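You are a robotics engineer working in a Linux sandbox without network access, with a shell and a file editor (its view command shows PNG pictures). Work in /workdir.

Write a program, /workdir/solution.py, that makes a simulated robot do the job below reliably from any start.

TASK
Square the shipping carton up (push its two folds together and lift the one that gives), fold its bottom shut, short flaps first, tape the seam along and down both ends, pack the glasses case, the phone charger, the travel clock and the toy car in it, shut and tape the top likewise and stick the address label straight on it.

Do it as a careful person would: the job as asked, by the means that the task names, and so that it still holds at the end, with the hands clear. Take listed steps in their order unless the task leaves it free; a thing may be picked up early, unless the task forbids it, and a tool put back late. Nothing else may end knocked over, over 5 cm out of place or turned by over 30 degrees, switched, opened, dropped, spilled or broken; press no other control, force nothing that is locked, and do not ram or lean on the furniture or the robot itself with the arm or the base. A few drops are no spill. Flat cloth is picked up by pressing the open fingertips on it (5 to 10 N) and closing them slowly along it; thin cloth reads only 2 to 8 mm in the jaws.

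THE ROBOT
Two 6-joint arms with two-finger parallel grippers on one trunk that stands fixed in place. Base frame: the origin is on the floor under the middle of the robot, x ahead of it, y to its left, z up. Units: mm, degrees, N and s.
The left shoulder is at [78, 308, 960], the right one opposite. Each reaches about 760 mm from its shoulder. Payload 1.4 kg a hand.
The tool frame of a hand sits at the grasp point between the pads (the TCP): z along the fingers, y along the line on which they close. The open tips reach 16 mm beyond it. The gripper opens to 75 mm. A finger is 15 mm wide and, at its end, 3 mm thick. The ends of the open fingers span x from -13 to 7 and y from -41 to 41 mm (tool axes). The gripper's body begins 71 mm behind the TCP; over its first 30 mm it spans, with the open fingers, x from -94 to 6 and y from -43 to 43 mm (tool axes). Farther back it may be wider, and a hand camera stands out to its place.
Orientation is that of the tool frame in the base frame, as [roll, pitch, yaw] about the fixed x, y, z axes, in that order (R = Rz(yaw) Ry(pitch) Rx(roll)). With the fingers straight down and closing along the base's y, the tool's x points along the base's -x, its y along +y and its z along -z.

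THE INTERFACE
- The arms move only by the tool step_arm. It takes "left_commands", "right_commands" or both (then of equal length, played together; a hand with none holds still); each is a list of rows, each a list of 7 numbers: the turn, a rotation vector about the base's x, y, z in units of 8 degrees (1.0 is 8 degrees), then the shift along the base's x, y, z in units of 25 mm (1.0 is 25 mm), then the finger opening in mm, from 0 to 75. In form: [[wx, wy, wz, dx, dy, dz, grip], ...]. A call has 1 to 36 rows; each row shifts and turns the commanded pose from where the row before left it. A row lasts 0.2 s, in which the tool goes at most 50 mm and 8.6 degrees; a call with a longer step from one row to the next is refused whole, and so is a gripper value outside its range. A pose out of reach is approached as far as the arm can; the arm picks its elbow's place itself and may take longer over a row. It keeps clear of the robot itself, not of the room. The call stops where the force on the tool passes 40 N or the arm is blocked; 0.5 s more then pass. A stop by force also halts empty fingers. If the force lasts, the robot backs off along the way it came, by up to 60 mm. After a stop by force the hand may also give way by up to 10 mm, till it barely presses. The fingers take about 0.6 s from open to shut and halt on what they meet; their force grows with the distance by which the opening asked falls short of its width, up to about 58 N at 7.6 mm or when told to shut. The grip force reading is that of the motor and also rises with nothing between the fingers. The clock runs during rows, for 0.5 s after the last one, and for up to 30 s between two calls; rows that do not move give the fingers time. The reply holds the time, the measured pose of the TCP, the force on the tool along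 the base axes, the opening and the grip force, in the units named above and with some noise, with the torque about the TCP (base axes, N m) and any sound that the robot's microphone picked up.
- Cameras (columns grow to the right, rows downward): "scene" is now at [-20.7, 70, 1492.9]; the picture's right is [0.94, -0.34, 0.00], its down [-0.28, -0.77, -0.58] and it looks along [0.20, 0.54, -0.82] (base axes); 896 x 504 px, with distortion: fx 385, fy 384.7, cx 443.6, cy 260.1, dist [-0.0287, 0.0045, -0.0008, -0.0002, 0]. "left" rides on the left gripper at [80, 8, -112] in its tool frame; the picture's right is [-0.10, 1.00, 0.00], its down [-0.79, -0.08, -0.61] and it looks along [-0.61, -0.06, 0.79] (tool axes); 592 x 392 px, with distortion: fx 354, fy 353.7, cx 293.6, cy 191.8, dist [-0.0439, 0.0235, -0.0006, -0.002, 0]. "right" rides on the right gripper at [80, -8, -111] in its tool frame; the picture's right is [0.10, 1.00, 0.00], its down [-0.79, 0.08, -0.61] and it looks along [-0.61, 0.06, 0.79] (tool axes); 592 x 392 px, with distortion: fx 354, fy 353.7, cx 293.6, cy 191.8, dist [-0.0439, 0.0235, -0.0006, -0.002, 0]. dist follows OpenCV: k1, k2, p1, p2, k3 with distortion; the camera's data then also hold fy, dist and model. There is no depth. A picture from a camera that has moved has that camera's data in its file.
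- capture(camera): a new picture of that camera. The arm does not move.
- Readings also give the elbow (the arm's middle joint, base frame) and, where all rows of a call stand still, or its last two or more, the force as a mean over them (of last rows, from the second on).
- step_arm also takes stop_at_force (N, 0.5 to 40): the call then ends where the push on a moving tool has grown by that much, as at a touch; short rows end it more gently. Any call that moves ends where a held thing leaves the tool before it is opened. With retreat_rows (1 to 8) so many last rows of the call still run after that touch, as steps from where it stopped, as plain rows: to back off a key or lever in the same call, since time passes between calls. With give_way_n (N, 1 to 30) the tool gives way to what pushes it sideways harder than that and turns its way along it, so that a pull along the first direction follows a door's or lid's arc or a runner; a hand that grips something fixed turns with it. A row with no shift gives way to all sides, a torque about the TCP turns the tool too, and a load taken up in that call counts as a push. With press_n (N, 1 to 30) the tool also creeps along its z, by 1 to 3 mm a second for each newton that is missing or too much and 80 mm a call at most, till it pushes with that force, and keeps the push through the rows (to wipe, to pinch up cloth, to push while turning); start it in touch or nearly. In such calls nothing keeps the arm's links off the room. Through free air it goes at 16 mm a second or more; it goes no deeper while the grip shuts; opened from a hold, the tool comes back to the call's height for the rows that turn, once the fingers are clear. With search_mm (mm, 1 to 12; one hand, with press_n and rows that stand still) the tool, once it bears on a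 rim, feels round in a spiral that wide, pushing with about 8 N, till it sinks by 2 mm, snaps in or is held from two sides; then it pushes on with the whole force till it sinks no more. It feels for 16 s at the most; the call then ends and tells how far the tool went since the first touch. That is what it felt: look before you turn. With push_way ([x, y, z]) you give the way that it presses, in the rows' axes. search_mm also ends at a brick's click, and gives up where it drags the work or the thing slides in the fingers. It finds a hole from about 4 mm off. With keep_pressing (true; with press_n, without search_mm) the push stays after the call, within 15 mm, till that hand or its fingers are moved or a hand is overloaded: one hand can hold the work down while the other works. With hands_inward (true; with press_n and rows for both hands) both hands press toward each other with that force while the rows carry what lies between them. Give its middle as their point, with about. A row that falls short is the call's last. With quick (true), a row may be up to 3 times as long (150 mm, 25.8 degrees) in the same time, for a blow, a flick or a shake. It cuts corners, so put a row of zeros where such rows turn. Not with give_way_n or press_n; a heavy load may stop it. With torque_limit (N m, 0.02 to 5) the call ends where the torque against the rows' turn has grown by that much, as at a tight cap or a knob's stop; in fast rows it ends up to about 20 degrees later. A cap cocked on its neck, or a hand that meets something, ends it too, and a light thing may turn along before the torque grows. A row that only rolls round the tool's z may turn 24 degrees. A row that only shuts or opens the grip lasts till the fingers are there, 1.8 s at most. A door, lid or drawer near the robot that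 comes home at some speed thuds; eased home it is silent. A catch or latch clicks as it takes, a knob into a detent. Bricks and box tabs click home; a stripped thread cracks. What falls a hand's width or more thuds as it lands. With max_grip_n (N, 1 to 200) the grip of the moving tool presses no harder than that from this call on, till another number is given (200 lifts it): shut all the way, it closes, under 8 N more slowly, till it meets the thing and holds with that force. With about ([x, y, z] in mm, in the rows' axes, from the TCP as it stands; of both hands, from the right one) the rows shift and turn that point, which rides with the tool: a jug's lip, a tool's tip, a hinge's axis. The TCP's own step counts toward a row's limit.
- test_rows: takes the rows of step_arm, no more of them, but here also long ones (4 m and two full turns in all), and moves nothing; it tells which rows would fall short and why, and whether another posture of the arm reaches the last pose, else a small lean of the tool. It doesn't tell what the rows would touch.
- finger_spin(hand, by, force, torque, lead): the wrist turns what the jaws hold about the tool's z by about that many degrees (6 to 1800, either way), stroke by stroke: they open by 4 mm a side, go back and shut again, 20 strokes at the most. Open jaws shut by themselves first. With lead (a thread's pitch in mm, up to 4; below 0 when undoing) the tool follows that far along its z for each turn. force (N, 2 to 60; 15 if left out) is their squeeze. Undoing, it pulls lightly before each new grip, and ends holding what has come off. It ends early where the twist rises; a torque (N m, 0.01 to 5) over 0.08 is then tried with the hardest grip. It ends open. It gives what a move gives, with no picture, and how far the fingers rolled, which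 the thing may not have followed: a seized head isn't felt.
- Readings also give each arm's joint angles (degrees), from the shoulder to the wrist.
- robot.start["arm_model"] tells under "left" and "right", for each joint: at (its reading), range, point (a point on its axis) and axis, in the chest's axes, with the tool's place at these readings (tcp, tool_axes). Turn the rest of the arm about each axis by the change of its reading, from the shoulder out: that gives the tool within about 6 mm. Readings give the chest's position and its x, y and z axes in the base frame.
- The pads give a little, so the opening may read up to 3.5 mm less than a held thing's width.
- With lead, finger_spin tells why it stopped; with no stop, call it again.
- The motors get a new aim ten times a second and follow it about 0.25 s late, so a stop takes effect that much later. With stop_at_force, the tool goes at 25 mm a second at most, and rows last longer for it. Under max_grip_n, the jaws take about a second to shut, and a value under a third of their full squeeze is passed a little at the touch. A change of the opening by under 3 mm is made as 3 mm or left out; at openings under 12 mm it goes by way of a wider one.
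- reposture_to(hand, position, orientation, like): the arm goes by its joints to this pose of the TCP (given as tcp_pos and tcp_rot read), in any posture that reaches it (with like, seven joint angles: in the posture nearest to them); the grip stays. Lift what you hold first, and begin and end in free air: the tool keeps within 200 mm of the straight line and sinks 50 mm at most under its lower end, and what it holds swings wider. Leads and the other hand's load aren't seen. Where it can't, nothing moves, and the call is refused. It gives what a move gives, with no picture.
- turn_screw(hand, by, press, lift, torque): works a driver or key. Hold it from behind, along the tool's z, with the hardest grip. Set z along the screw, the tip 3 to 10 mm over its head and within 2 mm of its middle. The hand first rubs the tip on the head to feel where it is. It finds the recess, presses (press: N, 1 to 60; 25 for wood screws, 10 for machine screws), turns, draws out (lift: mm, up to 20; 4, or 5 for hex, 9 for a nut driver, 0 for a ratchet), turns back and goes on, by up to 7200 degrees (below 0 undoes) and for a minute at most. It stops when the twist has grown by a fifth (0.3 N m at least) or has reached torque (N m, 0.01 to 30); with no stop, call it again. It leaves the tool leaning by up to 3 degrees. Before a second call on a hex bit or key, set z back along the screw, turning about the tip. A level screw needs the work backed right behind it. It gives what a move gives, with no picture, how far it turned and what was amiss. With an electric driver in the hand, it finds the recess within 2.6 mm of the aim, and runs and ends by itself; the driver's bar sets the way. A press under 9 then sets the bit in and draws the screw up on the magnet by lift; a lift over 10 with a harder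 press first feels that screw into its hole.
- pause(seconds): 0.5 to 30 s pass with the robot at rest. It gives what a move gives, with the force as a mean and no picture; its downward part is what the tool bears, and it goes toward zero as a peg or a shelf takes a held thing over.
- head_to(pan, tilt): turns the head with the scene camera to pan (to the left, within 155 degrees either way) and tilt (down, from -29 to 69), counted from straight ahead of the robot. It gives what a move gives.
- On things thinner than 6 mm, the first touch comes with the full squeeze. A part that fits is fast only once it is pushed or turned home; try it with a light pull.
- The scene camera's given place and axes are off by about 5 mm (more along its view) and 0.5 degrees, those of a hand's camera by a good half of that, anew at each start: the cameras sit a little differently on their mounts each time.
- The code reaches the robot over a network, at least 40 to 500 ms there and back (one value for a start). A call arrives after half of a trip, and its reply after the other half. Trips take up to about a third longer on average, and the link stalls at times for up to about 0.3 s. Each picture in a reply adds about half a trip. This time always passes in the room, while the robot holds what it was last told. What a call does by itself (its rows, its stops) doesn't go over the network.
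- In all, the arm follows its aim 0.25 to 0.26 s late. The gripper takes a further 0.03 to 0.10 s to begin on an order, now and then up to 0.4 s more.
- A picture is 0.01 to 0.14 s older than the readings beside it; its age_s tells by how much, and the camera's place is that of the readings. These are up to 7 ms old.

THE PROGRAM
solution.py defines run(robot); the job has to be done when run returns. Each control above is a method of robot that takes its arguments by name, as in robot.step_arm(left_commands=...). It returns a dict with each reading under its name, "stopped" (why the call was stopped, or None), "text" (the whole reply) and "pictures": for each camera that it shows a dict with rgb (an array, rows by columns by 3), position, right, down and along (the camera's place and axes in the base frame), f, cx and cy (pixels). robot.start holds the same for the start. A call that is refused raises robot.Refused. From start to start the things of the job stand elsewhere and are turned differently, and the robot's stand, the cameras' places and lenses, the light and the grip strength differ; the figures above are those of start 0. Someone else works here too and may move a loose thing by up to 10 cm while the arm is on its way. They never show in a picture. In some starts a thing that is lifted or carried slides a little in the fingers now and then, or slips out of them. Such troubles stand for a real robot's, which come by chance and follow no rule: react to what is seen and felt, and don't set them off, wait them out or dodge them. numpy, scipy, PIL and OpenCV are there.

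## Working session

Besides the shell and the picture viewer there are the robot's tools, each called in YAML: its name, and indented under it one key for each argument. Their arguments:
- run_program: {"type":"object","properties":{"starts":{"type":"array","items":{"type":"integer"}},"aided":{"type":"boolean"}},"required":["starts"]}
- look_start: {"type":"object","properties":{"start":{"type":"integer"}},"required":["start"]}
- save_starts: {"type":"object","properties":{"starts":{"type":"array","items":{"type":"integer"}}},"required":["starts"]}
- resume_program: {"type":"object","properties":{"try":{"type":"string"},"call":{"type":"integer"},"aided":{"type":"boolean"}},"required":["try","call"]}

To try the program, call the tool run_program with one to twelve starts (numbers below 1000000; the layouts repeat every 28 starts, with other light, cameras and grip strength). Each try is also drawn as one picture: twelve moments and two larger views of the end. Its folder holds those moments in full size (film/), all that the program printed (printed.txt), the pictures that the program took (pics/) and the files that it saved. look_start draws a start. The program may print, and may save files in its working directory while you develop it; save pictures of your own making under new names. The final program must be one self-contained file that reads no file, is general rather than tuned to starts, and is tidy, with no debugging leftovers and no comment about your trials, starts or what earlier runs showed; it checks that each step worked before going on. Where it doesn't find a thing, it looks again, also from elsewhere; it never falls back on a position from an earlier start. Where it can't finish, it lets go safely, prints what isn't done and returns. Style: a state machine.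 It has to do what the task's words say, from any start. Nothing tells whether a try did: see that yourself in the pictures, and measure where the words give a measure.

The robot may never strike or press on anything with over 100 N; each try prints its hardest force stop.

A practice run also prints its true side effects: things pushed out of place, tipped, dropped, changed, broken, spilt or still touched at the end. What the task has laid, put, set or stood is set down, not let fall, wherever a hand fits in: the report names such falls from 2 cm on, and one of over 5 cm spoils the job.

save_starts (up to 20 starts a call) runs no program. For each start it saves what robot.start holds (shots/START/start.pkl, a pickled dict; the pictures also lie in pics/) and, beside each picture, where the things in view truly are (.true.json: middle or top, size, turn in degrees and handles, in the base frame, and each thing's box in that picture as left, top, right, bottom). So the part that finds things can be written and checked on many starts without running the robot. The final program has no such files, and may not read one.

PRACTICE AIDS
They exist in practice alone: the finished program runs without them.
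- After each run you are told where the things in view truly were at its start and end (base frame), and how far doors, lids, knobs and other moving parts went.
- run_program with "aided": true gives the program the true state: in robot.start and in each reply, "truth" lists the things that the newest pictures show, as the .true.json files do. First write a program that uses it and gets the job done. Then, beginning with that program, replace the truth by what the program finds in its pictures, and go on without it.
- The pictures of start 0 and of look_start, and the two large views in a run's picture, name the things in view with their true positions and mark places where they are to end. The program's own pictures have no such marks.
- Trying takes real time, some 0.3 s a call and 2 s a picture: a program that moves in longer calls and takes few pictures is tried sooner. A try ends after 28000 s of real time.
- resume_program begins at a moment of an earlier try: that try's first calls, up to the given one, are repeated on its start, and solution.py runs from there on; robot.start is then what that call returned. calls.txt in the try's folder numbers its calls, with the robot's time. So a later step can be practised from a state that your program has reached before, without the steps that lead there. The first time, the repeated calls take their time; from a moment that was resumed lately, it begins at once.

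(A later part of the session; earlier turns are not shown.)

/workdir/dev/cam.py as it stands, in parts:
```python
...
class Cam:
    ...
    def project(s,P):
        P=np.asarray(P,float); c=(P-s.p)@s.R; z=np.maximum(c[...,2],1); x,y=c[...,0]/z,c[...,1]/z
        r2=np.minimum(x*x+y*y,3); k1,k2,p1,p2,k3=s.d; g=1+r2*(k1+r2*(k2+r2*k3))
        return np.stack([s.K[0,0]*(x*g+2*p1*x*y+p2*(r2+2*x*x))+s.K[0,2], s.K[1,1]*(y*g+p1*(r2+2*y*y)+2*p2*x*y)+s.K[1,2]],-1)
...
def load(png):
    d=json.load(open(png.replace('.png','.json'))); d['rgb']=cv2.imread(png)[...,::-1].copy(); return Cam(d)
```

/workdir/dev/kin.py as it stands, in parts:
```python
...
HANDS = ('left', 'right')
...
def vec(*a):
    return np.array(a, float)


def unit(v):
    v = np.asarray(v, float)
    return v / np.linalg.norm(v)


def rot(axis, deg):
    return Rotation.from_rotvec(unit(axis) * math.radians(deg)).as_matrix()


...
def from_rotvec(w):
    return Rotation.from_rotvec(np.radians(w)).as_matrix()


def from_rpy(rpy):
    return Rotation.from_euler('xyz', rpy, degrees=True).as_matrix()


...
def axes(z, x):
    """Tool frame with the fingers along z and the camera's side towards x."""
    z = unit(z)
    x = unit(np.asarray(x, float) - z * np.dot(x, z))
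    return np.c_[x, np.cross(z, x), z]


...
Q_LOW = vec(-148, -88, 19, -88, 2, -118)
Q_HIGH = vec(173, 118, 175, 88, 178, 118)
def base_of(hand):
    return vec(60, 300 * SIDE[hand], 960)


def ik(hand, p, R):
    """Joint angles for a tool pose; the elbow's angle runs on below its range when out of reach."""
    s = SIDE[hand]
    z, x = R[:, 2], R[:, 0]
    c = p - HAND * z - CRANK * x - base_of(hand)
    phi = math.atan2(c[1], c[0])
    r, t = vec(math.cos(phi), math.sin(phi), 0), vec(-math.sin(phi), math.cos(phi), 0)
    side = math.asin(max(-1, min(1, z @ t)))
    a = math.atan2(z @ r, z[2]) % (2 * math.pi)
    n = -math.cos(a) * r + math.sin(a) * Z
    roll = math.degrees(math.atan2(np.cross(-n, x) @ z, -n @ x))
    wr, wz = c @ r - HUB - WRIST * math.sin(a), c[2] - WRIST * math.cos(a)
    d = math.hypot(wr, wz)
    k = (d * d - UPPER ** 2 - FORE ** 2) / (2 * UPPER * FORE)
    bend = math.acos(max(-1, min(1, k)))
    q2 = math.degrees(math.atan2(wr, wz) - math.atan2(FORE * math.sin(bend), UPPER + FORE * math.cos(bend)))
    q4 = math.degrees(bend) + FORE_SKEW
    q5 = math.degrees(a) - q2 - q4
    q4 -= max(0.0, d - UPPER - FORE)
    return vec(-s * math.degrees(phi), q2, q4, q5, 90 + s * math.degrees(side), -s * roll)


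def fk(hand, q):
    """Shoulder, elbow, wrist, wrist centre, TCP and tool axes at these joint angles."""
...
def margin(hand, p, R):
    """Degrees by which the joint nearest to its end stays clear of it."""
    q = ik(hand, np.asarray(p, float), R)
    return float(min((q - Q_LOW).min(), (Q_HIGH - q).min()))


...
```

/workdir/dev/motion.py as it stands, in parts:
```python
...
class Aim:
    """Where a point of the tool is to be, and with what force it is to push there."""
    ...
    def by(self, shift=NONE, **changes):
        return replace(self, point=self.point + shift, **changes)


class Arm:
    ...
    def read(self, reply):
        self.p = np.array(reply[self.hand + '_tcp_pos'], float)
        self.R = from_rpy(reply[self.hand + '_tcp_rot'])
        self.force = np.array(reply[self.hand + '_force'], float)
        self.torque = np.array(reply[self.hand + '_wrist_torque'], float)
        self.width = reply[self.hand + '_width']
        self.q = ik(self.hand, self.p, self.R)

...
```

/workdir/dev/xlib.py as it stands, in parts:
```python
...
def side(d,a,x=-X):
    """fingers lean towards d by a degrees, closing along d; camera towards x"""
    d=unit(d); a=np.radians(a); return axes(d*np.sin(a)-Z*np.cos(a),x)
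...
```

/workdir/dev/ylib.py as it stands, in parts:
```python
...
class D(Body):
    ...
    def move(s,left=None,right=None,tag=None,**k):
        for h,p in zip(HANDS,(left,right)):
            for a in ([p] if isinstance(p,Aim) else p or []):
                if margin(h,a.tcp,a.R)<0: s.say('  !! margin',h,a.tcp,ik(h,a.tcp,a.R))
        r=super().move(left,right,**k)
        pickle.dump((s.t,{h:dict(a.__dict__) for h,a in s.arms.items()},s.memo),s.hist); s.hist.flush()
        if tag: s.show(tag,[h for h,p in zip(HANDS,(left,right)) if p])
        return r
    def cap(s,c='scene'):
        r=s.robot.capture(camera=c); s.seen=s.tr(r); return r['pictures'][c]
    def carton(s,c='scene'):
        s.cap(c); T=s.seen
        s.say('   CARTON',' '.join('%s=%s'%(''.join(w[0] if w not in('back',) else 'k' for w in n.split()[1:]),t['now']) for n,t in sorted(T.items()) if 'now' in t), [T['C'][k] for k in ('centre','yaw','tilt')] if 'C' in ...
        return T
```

View /tmp/a.png

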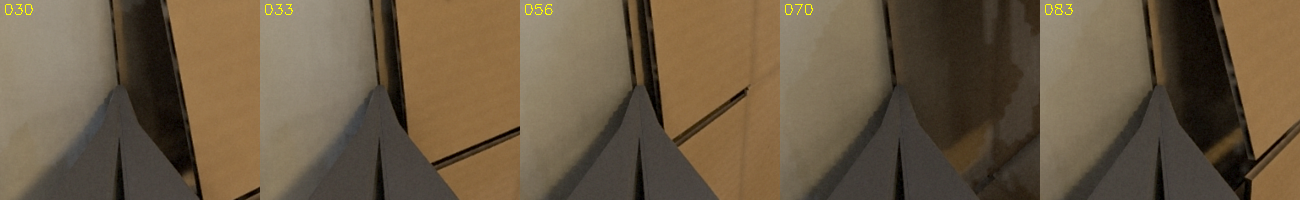

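```bash
cd /workdir && cp solution.py dev/e22.py
cat > solution.py <<'E'
import sys; sys.path.insert(0,'/workdir/dev')
from ylib import *
def run(robot):
    b=D(robot,'022_start27')
    C=vec(474,29,743); u=rot(Z,-92)@X; v=rot(Z,-92)@Y
    RR=side(-u,25,-v); oR=vec(0,-38,16)
    def at(th,f=1):
        t=np.radians(th); return Aim(C+u*110-v*25+Z*(150*np.sin(t)-14)+u*(150*np.cos(t)-4*np.cos(t)+max(0,th-60)*0.25),RR,oR,push=f*(-u*2.5+Z*1*np.cos(t)))
    b.move(right=[at(90,0).by(Z*20),at(16,0).by(u*25+Z*60),at(16,0).by(u*25)]); b.move(right=at(16),step=5,tag='push')
    now=16
    for top in (90,110,130,150):
        for th in list(range(now+20,top,20))+[top]:
            b.move(right=[at(th-10),at(th)],step=8,tag='lift %d'%th)
        T=b.carton(); b.cap('right')
        if T.get('C left wall',{'now':70})['now']<60: return
        now=max(5,top-70)
        b.move(right=[at(th,0).by(u*(top-th)*0.4) for th in range(top,now-1,-5)],step=10,tag='back')
        b.carton(); robot.pause(seconds=3); T=b.carton(); now=int(b.T['C left wall']['now'])
        b.move(right=[at(now,0).by(u*20),at(now)],step=10)
E
python3 dev/mock.py 2>&1 | tail -5
```

```text
    ~~~~~~~~~~~~~~~~~~~~~~~~~~~~~~~~~~~~~~~~~~~~~^^^^^^^^^^^^^^^^^^^^^^^^^^^^^^^^^^^^^^^^^^^^^^
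  File "/workdir/solution.py", line 18, in run
    b.carton(); robot.pause(seconds=3); T=b.carton(); now=int(b.T['C left wall']['now'])
                                                              ~~~^^^^^^^^^^^^^^^
KeyError: 'C left wall'
```

resume_program:
  try: "022_start27"
  call: 69
  aided: true

```text
start 27: the program ran to its end; ended at 193 s after 48 calls; force stops 0; side effects: lp carton front bottom is still touched; picture: runs/023_start27/film.png
truly, at the start (base frame, mm): shipping carton middle [448.0, 25.0, 742.0], turned -88.0 degrees; glasses case middle [306.0, -433.0, 762.0], turned 170.0 degrees; shipping carton inside top [404.0, 24.0, 818.0], turned -88.0 degrees; phone charger middle [401.0, -361.0, 758.0], turned 164.0 degrees; travel clock middle [328.0, -342.0, 772.0], turned 173.0 degrees; toy car middle [252.0, -325.0, 763.0], turned 171.0 degrees; address label middle [514.0, -417.0, 815.0], turned -96.0 degrees; lost property tray middle [316.0, -388.0, 747.0], turned 168.0 degrees; shipping carton left bottom flap middle [362.0, 58.0, 748.0], turned to 0.0 degrees (shut 90.0, open 0.0); shipping carton front bottom flap middle [359.0, 22.0, 742.0], turned to 0.0 degrees (shut 90.0, open 0.0); shipping carton back bottom flap middle [364.0, -127.0, 751.0], turned to 0.0 degrees (shut 90.0, open 0.0); shipping carton right bottom flap middle [369.0, -162.0, 744.0], turned to -0.0 degrees (shut 90.0, open 0.0); shipping carton left wall middle [447.0, 60.0, 748.0], turned to 2.0 degrees (shut 90.0, open 0.0); shipping carton right wall middle [453.0, -160.0, 744.0], turned to 2.0 degrees (shut 90.0, open 0.0); label feeder middle [540.0, -420.0, 777.0], turned -96.0 degrees; shipping carton back wall middle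 [452.0, -125.0, 751.0], turned to 178.0 degrees (shut 90.0, open 0.0)
truly, at the end (base frame, mm): shipping carton middle [477.0, 32.0, 742.0], turned -91.0 degrees; shipping carton inside top [432.0, 32.0, 819.0], turned -91.0 degrees; phone charger middle [401.0, -361.0, 758.0], turned 164.0 degrees; travel clock middle [328.0, -342.0, 772.0], turned 173.0 degrees; toy car middle [252.0, -325.0, 763.0], turned 171.0 degrees; shipping carton front bottom flap middle [388.0, 33.0, 742.0], turned to -0.0 degrees (shut 90.0, open 0.0); shipping carton back wall middle [477.0, 31.0, 895.0], turned to 90.5 degrees (shut 90.0, open 0.0); shipping carton right wall middle [476.0, -81.0, 819.0], turned to 89.5 degrees (shut 90.0, open 0.0); shipping carton back bottom flap middle [388.0, 32.0, 895.0], turned to 0.0 degrees (shut 90.0, open 0.0); shipping carton right bottom flap middle [391.0, -80.0, 818.0], turned to -0.0 degrees (shut 90.0, open 0.0); shipping carton back top flap middle [566.0, 30.0, 895.0], turned to 0.0 degrees (shut 90.0, open 0.0); shipping carton left bottom flap middle [393.0, 144.0, 819.0], turned to 0.2 degrees (shut 90.0, open 0.0); shipping carton right top flap middle [561.0, -81.0, 818.0], turned to -0.0 degrees (shut 90.0, open 0.0); shipping carton left wall middle [478.0, 143.0, 819.0], turned to 89.5 degrees (shut 90.0, open 0.0); shipping carton front top flap middle [566.0, 31.0, 742.0], turned to 0.0 degrees (shut 90.0, open 0.0); shipping carton left top flap middle [563.0, 142.0, 819.0], turned to 0.0 degrees (shut 90.0, open 0.0)
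truly, parts that move: shipping carton left bottom flap turns from 90 (shut) to 0 (open) degrees: 0 at the start, 0 to 0.2 on the way, 0.2 at the end; shipping carton front bottom flap turns from 90 (shut) to 0 (open) degrees: 0 at the start, -0.1 to 0.8 on the way, -0 at the end; shipping carton back bottom flap turns from 90 (shut) to 0 (open) degrees: 0 at the start, 0 to 0 on the way, 0 at the end; shipping carton right bottom flap turns from 90 (shut) to 0 (open) degrees: -0 at the start, -0 to -0 on the way, -0 at the end; shipping carton left wall turns from 90 (shut) to 0 (open) degrees: 2 at the start, 2 to 135 on the way, 89.5 at the end; shipping carton right wall turns from 90 (shut) to 0 (open) degrees: 2 at the start, 2 to 135 on the way, 89.5 at the end; shipping carton back wall turns from 90 (shut) to 0 (open) degrees: 178 at the start, 45 to 178 on the way, 90.5 at the end; shipping carton right top flap turns from 90 (shut) to 0 (open) degrees: -0 at the start, -0 to -0 on the way, -0 at the end
```

```bash
cd /workdir && cat runs/023_start27/log.txt | cut -c1-150 | sed 's/ w [0-9.]* q.*//' | grep -B1 "CARTON\|>>" | sed 's/k[bt]f=[-0-9.]* //g; s/[frl][bt]f=[-0-9.]* //g' | grep -v "^--"
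```

```text
lift 90 109.4 r [444.8 -83.  882. ] e [-0.1  4.5  3. ] [ 1.7 -0.6 -0.2] F [-4.1 -3.2 -1.1]
   CARTON kw=92.5 lw=87.5 rw=87.5 [[476.0, 31.0, 742.0], -91.0, 0]
back 116.7 r [ 440.6 -246.3  783.9] e [ 1.2 -1.1  3.6] [ 0.2 -0.7  0. ] F [-0.8  0.   0.7]
   CARTON kw=154.8 lw=25.2 rw=25.2 [[476.0, 31.0, 742.0], -91.0, 0]
   CARTON kw=154.8 lw=25.2 rw=25.2 [[476.0, 31.0, 742.0], -91.0, 0]
lift 110 133.1 r [445.6 -34.1 878.3] e [-0.9  8.6  8.4] [ 2.4 -0.3  0.2] F [-3.  -3.4 -0.1]
   CARTON kw=71.7 lw=108.3 rw=108.3 [[477.0, 32.0, 742.0], -91.0, 0]
back 140.6 r [ 441.  -219.3  829.7] e [0.7 0.6 4.3] [ 0.4 -0.4 -0.2] F [-0.7 -0.1  0.7]
   CARTON kw=133.1 lw=46.9 rw=46.9 [[477.0, 32.0, 742.0], -91.0, 0]
   CARTON kw=133.1 lw=46.9 rw=46.9 [[477.0, 32.0, 742.0], -91.0, 0]
lift 130 156.9 r [445.8   6.1 854.5] e [-2.   9.9 10.6] [ 2.6 -0.3  0.3] F [-3.6 -2.5  0.9]
   CARTON kw=51.7 lw=128.3 rw=128.3 [[477.0, 32.0, 742.0], -91.0, 0]
back 164.3 r [ 441.4 -180.4  862.4] e [-0.3  0.6  3.5] [ 0.9 -0.4  0. ] F [3.4 0.6 0.5]
   CARTON kw=109.6 lw=70.4 rw=70.4 [[477.0, 32.0, 742.0], -91.0, 0]
   CARTON kw=109.6 lw=70.4 rw=70.4 [[477.0, 32.0, 742.0], -91.0, 0]
lift 150 179.1 r [446.8  20.7 843.2] e [-2.  -3.1 39.2] [ 2.3  0.4 -0.7] F [-5.8 -9.1 11.3]
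   CARTON kw=45.0 lw=135.0 rw=135.0 [[477.0, 32.0, 742.0], -91.0, 0]
back 186.5 r [ 444.8 -137.4  879.4] e [1.7 1.  2.7] [ 0.7 -0.4 -0.1] F [1.5 0.3 0.4]
   CARTON kw=90.5 lw=89.5 rw=89.5 [[477.0, 32.0, 742.0], -91.0, 0]
   CARTON kw=90.5 lw=89.5 rw=89.5 [[477.0, 32.0, 742.0], -91.0, 0]
```

View /workdir/runs/023_start27/film.png

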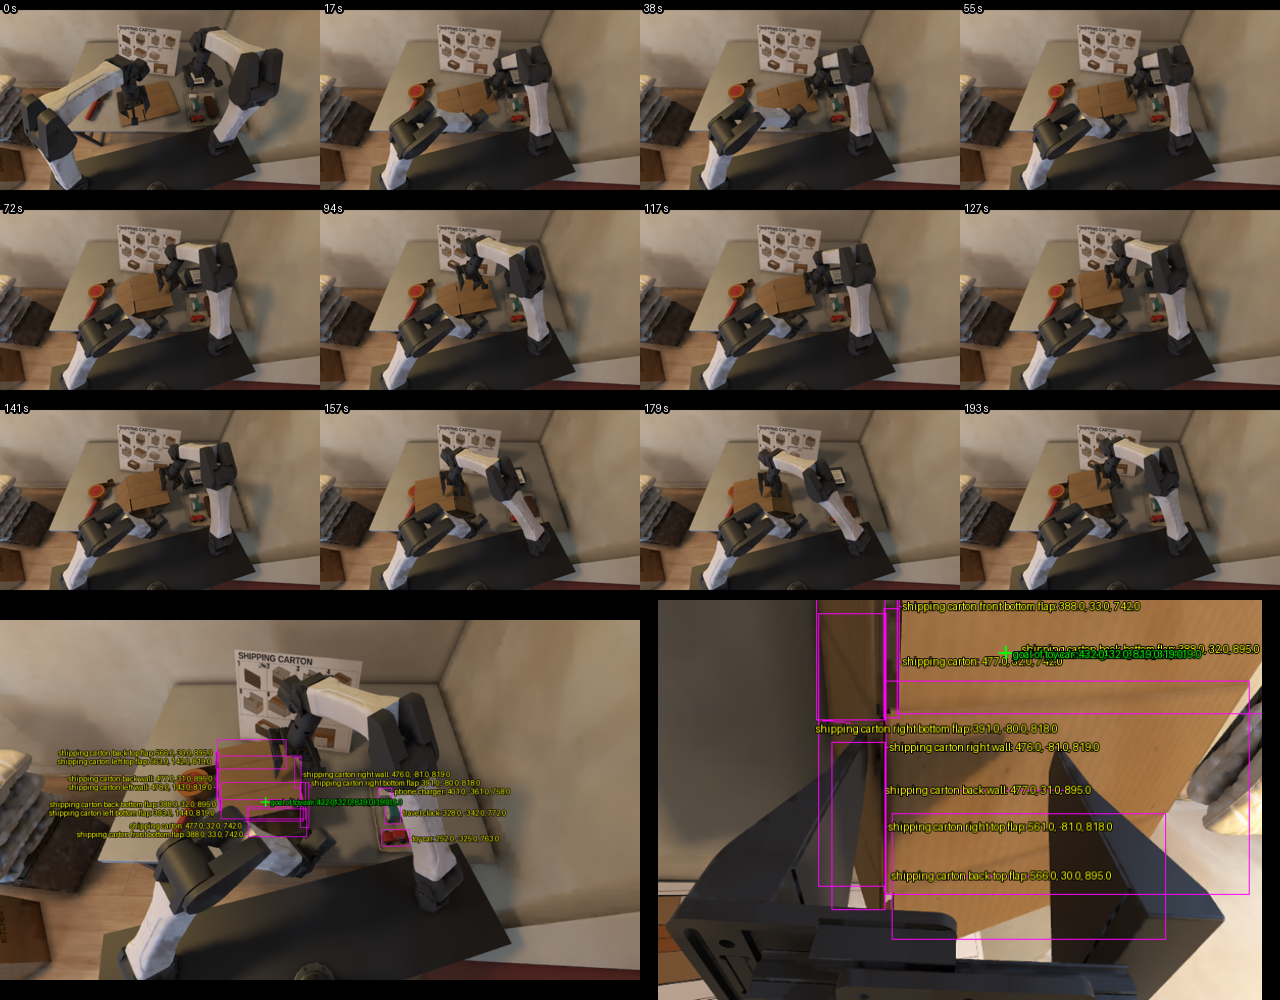

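```bash
cd /workdir && cp solution.py dev/e23.py
python3 - <<'E'
s=open('dev/kin.py').read()
s=s.replace("""    return Rotation.from_rotvec(unit(axis) * math.radians(deg)).as_matrix()""","""    return from_rotvec(unit(axis) * deg)""")
s=s.replace("""    return Rotation.from_rotvec(np.radians(w)).as_matrix()""","""    return cv2.Rodrigues(np.radians(w))[0]""")
s=s.replace("""def rot(axis""","""def cross(a, b):
    return vec(a[1] * b[2] - a[2] * b[1], a[2] * b[0] - a[0] * b[2], a[0] * b[1] - a[1] * b[0])


def rot(axis""")
s=s.replace("np.c_[x, np.cross(z, x), z]","np.array([x, cross(z, x), z]).T").replace("np.cross(-n, x)","cross(-n, x)")
s=s.replace("return v / np.linalg.norm(v)","return v / math.sqrt(v @ v)")
open('dev/kin.py','w').write(s)
E
cat > dev/shape.py <<'E'
from kin import *
from dataclasses import dataclass

FINGER_BALLS = np.array([(0, 2, 10, 7), (-3, 4, -6, 10), (-7, 7, -26, 13), (-30, 7, -28, 14),
                         (-10, 10, -54, 16), (-45, 10, -46, 16), (-80, 10, -58, 17)], float)
HAND_BALLS = np.array([(x, y, -86, 19) for x in (-12, -44, -76) for y in (-26, 0, 26)]
                      + [(-44, 0, -125, 32), (-44, 0, -170, 36), (80, 0, -112, 20), (40, 0, -120, 12)], float)


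def arm_balls(hand, p, R, grip):
    """The arm as balls: rows of x, y, z and radius."""
    q = np.clip(ik(hand, p, R), Q_LOW, Q_HIGH)
    shoulder, elbow, wrist, centre = fk(hand, q)[:4]
    finger = FINGER_BALLS + vec(0, grip / 2, 0, 0)
    balls = np.vstack([finger, finger * vec(1, -1, 1, 1), HAND_BALLS])
    balls[:, :3] = p + balls[:, :3] @ R.T
    link = unit(centre - wrist)
    out = cross(link, unit(cross(Z, shoulder - base_of(hand))))
    rest = [(*(centre + 65 * out), 36), (*(wrist + 45 * out + 20 * link), 30)]
    rest += [(*(wrist + (elbow - wrist) * s), 42) for s in (0, 0.25, 0.5, 0.75, 1)]
    rest += [(*(elbow + (shoulder - elbow) * s), 42) for s in (0.25, 0.5)]
    return np.vstack([balls, rest])


@dataclass
class Block:
    """A box in the room: its middle, its axes and half of its sizes."""
    centre: np.ndarray
    R: np.ndarray
    half: np.ndarray

    def gap(self, balls):
        beyond = abs((balls[:, :3] - self.centre) @ self.R) - self.half
        outside = np.linalg.norm(np.maximum(beyond, 0), axis=1)
        return float((outside + np.minimum(beyond.max(axis=1), 0) - balls[:, 3]).min())


def gap_between(a, b):
    return float((np.linalg.norm(a[:, None, :3] - b[None, :, :3], axis=2) - a[:, None, 3] - b[None, :, 3]).min())


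PLATE = Block(vec(35, 0, 875), np.eye(3), vec(125, 410, 20))
E
python3 - <<'E'
import sys,pickle; sys.path.insert(0,'/workdir/dev')
from shape import *; from cam import *
S=pickle.load(open('/workdir/shots/27/start.pkl','rb')); c=Cam(S['pictures']['scene']); im=cv2.resize(c.rgb[...,::-1],None,fx=1.5,fy=1.5)
im=np.clip(255*(im/255.)**0.7,0,255).astype(np.uint8)
for h in HANDS:
    for b in arm_balls(h,np.array(S[h+'_tcp_pos']),from_rpy(S[h+'_tcp_rot']),75):
        uv=c.project(b[:3])*1.5; cv2.circle(im,tuple(uv.astype(int)),int(b[3]*385*1.5/((b[:3]-c.p)@c.R[:,2])),(0,255,0),1)
P=np.array([[160,410,895],[160,0,895],[160,-410,895],[-90,-410,895]]); cv2.polylines(im,[(c.project(P)*1.5).astype(int)],False,(0,255,255))
cv2.imwrite('/tmp/a.png',im)
E
```

```text
(no output)
```

View /tmp/a.png

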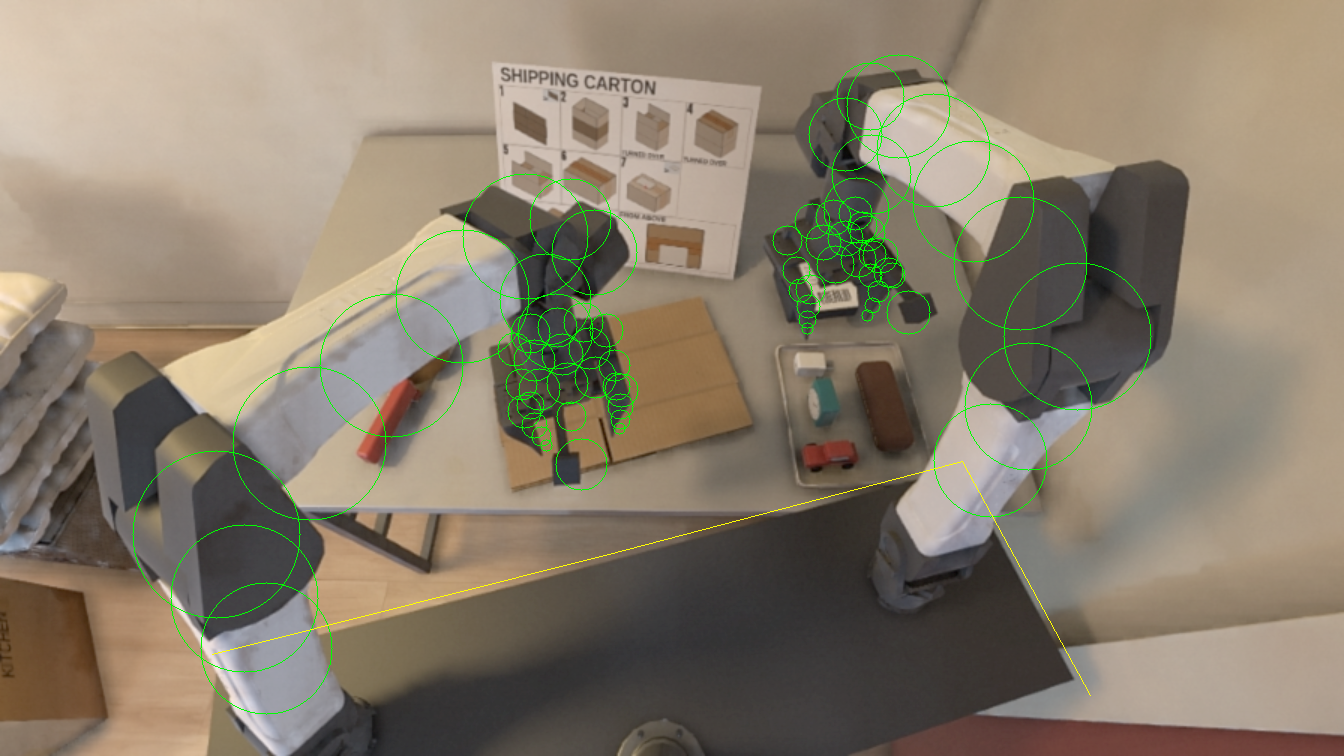

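```bash
cd /workdir && cat > dev/k2.py <<'E'
import sys; sys.path.insert(0,'/workdir/dev')
from shape import *
np.set_printoptions(precision=0,suppress=True,linewidth=200)
def hold(n,g,camin):
    z=n*np.sin(np.radians(g))-Z*np.cos(np.radians(g)); return axes(z,n if camin else -n)
spots=[(477,32,-90),(400,-50,-100),(520,150,-80),(420,200,-75),(500,0,-110),(450,100,-60),(450,100,-120)]
for camin in (1,0):
  for g in (35,45,55,65):
    for f0 in (45,60,75):
        out=[]
        for x,y,yaw in spots:
            u=rot(Z,yaw)@X; m=99; low=999; pl=99
            for a in range(0,91,15):
                M=vec(x,y,740+75*np.cos(np.radians(a))+127*np.sin(np.radians(a))+(15 if 0<a<90 else 0))
                for h,n in (('left',u),('right',-u)):
                    R=rot(-u,a-f0)@hold(n,g,camin); p=M-n*113-R@vec(0,0,16)
                    m=min(m,margin(h,p,R)); B=arm_balls(h,p,R,60); low=min(low,(B[:,2]-B[:,3]).min()); pl=min(pl,PLATE.gap(B[:-2]))
            out.append('%3d/%3d/%2d'%(m,low,pl))
        print(camin,g,f0,*out,sep='  ')
E
python3 dev/k2.py
```

```text
1  35  45  -37/780/99  -36/780/33  -146/780/99  -96/780/57  -142/780/82  -160/780/15  -122/780/34
1  35  60  -12/770/99   -8/770/-14  -106/770/99  -56/770/ 7  -108/770/48  -124/770/-28  -93/770/-2
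1  35  75   -2/763/83  -41/763/-35  -60/763/87  -18/763/-22  -67/763/32  -82/763/-49  -58/763/-21
1  45  45  -36/766/99  -19/766/35  -122/766/99  -70/766/68  -130/766/81  -146/766/ 0  -118/766/14
1  45  60   -5/761/99   -5/761/ 0  -86/761/99  -33/761/26  -101/761/58  -116/761/-30  -94/761/-6
1  45  75    1/758/99  -34/758/-14  -45/758/99   -4/758/ 1  -66/758/46  -81/758/-41  -66/758/-15
1  55  45  -21/753/99  -11/753/46  -97/753/99  -42/753/95  -116/753/89  -131/753/ 0  -111/753/10
1  55  60    0/751/99   -1/751/24  -65/751/99   -9/751/60  -93/751/74  -108/751/-16  -93/751/ 0
1  55  75    5/753/99  -25/753/11  -29/753/99    7/753/31  -67/753/66  -80/753/-23  -73/753/-4
1  65  45  -14/740/99   -4/740/66  -70/740/99  -11/740/99  -101/740/99  -116/740/12  -102/740/19
1  65  60    2/742/99    3/742/50  -42/742/99    2/742/83  -87/742/95  -100/742/ 2  -91/732/13
1  65  75   10/748/99  -17/748/40  -13/748/99    2/748/71  -70/748/91  -82/748/ 0  -80/710/13
0  35  45  -79/788/99  -51/788/50  -196/788/99  -150/788/61  -169/788/99  -189/788/53  -128/788/64
0  35  60  -33/782/67  -23/782/-4  -149/782/79  -103/782/ 1  -126/782/49  -144/782/ 0  -90/782/23
0  35  75  -10/776/38  -41/776/-58  -94/776/48  -50/776/-58  -74/776/22  -92/776/-43  -45/776/-17
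0  45  45  -59/788/99  -34/788/38  -176/788/99  -127/788/61  -162/788/84  -181/788/33  -131/788/48
0  45  60  -24/782/75  -12/782/-14  -129/782/85  -80/782/ 1  -122/782/41  -140/782/-15  -96/782/ 3
0  45  75  -10/775/49  -48/775/-56  -76/775/57  -38/775/-51  -74/775/20  -91/775/-52  -57/775/-23
0  55  45  -38/787/99  -33/787/28  -153/787/99  -100/787/66  -154/787/73  -171/787/12  -131/787/25
0  55  60  -14/782/88  -17/782/-22  -108/782/98  -55/782/12  -118/782/39  -135/782/-30  -101/782/-10
0  55  75   -7/772/67  -48/772/-47  -58/772/73  -19/772/-33  -76/772/24  -91/772/-49  -68/772/-25
0  65  45  -36/781/99  -23/781/23  -126/781/99  -67/781/77  -144/781/69  -161/781/-6  -128/781/ 7
0  65  60   -8/781/99  -16/781/-15  -83/781/99  -24/781/46  -115/781/46  -130/781/-40  -105/781/-13
0  65  75   -4/770/90  -43/770/-30  -37/770/94  -14/770/ 0  -80/770/34  -94/770/-41  -78/737/-21
```

```bash
cd /workdir && tail -3 runs/023_start27/calls.txt && cat > dev/k3.py <<'E'
import sys; sys.path.insert(0,'/workdir/dev')
from shape import *
np.set_printoptions(precision=0,suppress=True,linewidth=200)
C=vec(477,32,740); u=rot(Z,-91)@X; v=rot(Z,-91)@Y
for h in HANDS:
  for az in (0,25):
    for cs in (1,-1):
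        out=[]
        for P,pitch in ((C-v*160+Z*170,15),(C-v*107+Z*155,15),(C-v*90+Z*230,45),(C-v*70+Z*295,75),(C-v*20+Z*270,80),(C+v*40+Z*234,80)):
            R=rot(-u,pitch)@axes(rot(Z,-SIDE[h]*az)@v,u*cs)
            out.append('%3d/%3d'%(margin(h,P,R),PLATE.gap(arm_balls(h,P,R,30)[:-2])))
        print(h,az,cs,*out)
E
python3 dev/k3.py
```

```text
115 190.6 s pause
116 190.9 s capture
117 192.8 s step_arm
left 0 1  -1/ 22   7/ 28  -7/169  -6/257  -1/238  -8/186
left 0 -1  21/ 22  28/ 26  52/168  -2/225 -24/181 -47/170
left 25 1   5/ 21   5/ 17   5/172   2/249   5/262   8/236
left 25 -1  17/ 23  17/ 22  51/168  25/257  18/245  12/207
right 0 1  17/ 22  23/ 28  44/169 -37/177 -64/168 -85/158
right 0 -1 -12/ 22   0/ 26 -17/168 -15/240 -13/186 -34/174
right 25 1  33/ 23  28/ 25  64/168  22/250   9/205 -24/174
right 25 -1  11/ 19  14/ 22  -2/171  -8/247  -4/251  -1/221
```

```bash
cd /workdir && ls runs | tail -5 && ls dev
```

```text
019_start27
020_start27
021_start27
022_start27
023_start27
__pycache__
cam.py
crop.py
e18.py
e22.py
e23.py
k1.py
k2.py
k3.py
kin.py
last.sh
mock.py
mont.py
motion.py
shape.py
xlib.py
ylib.py
```

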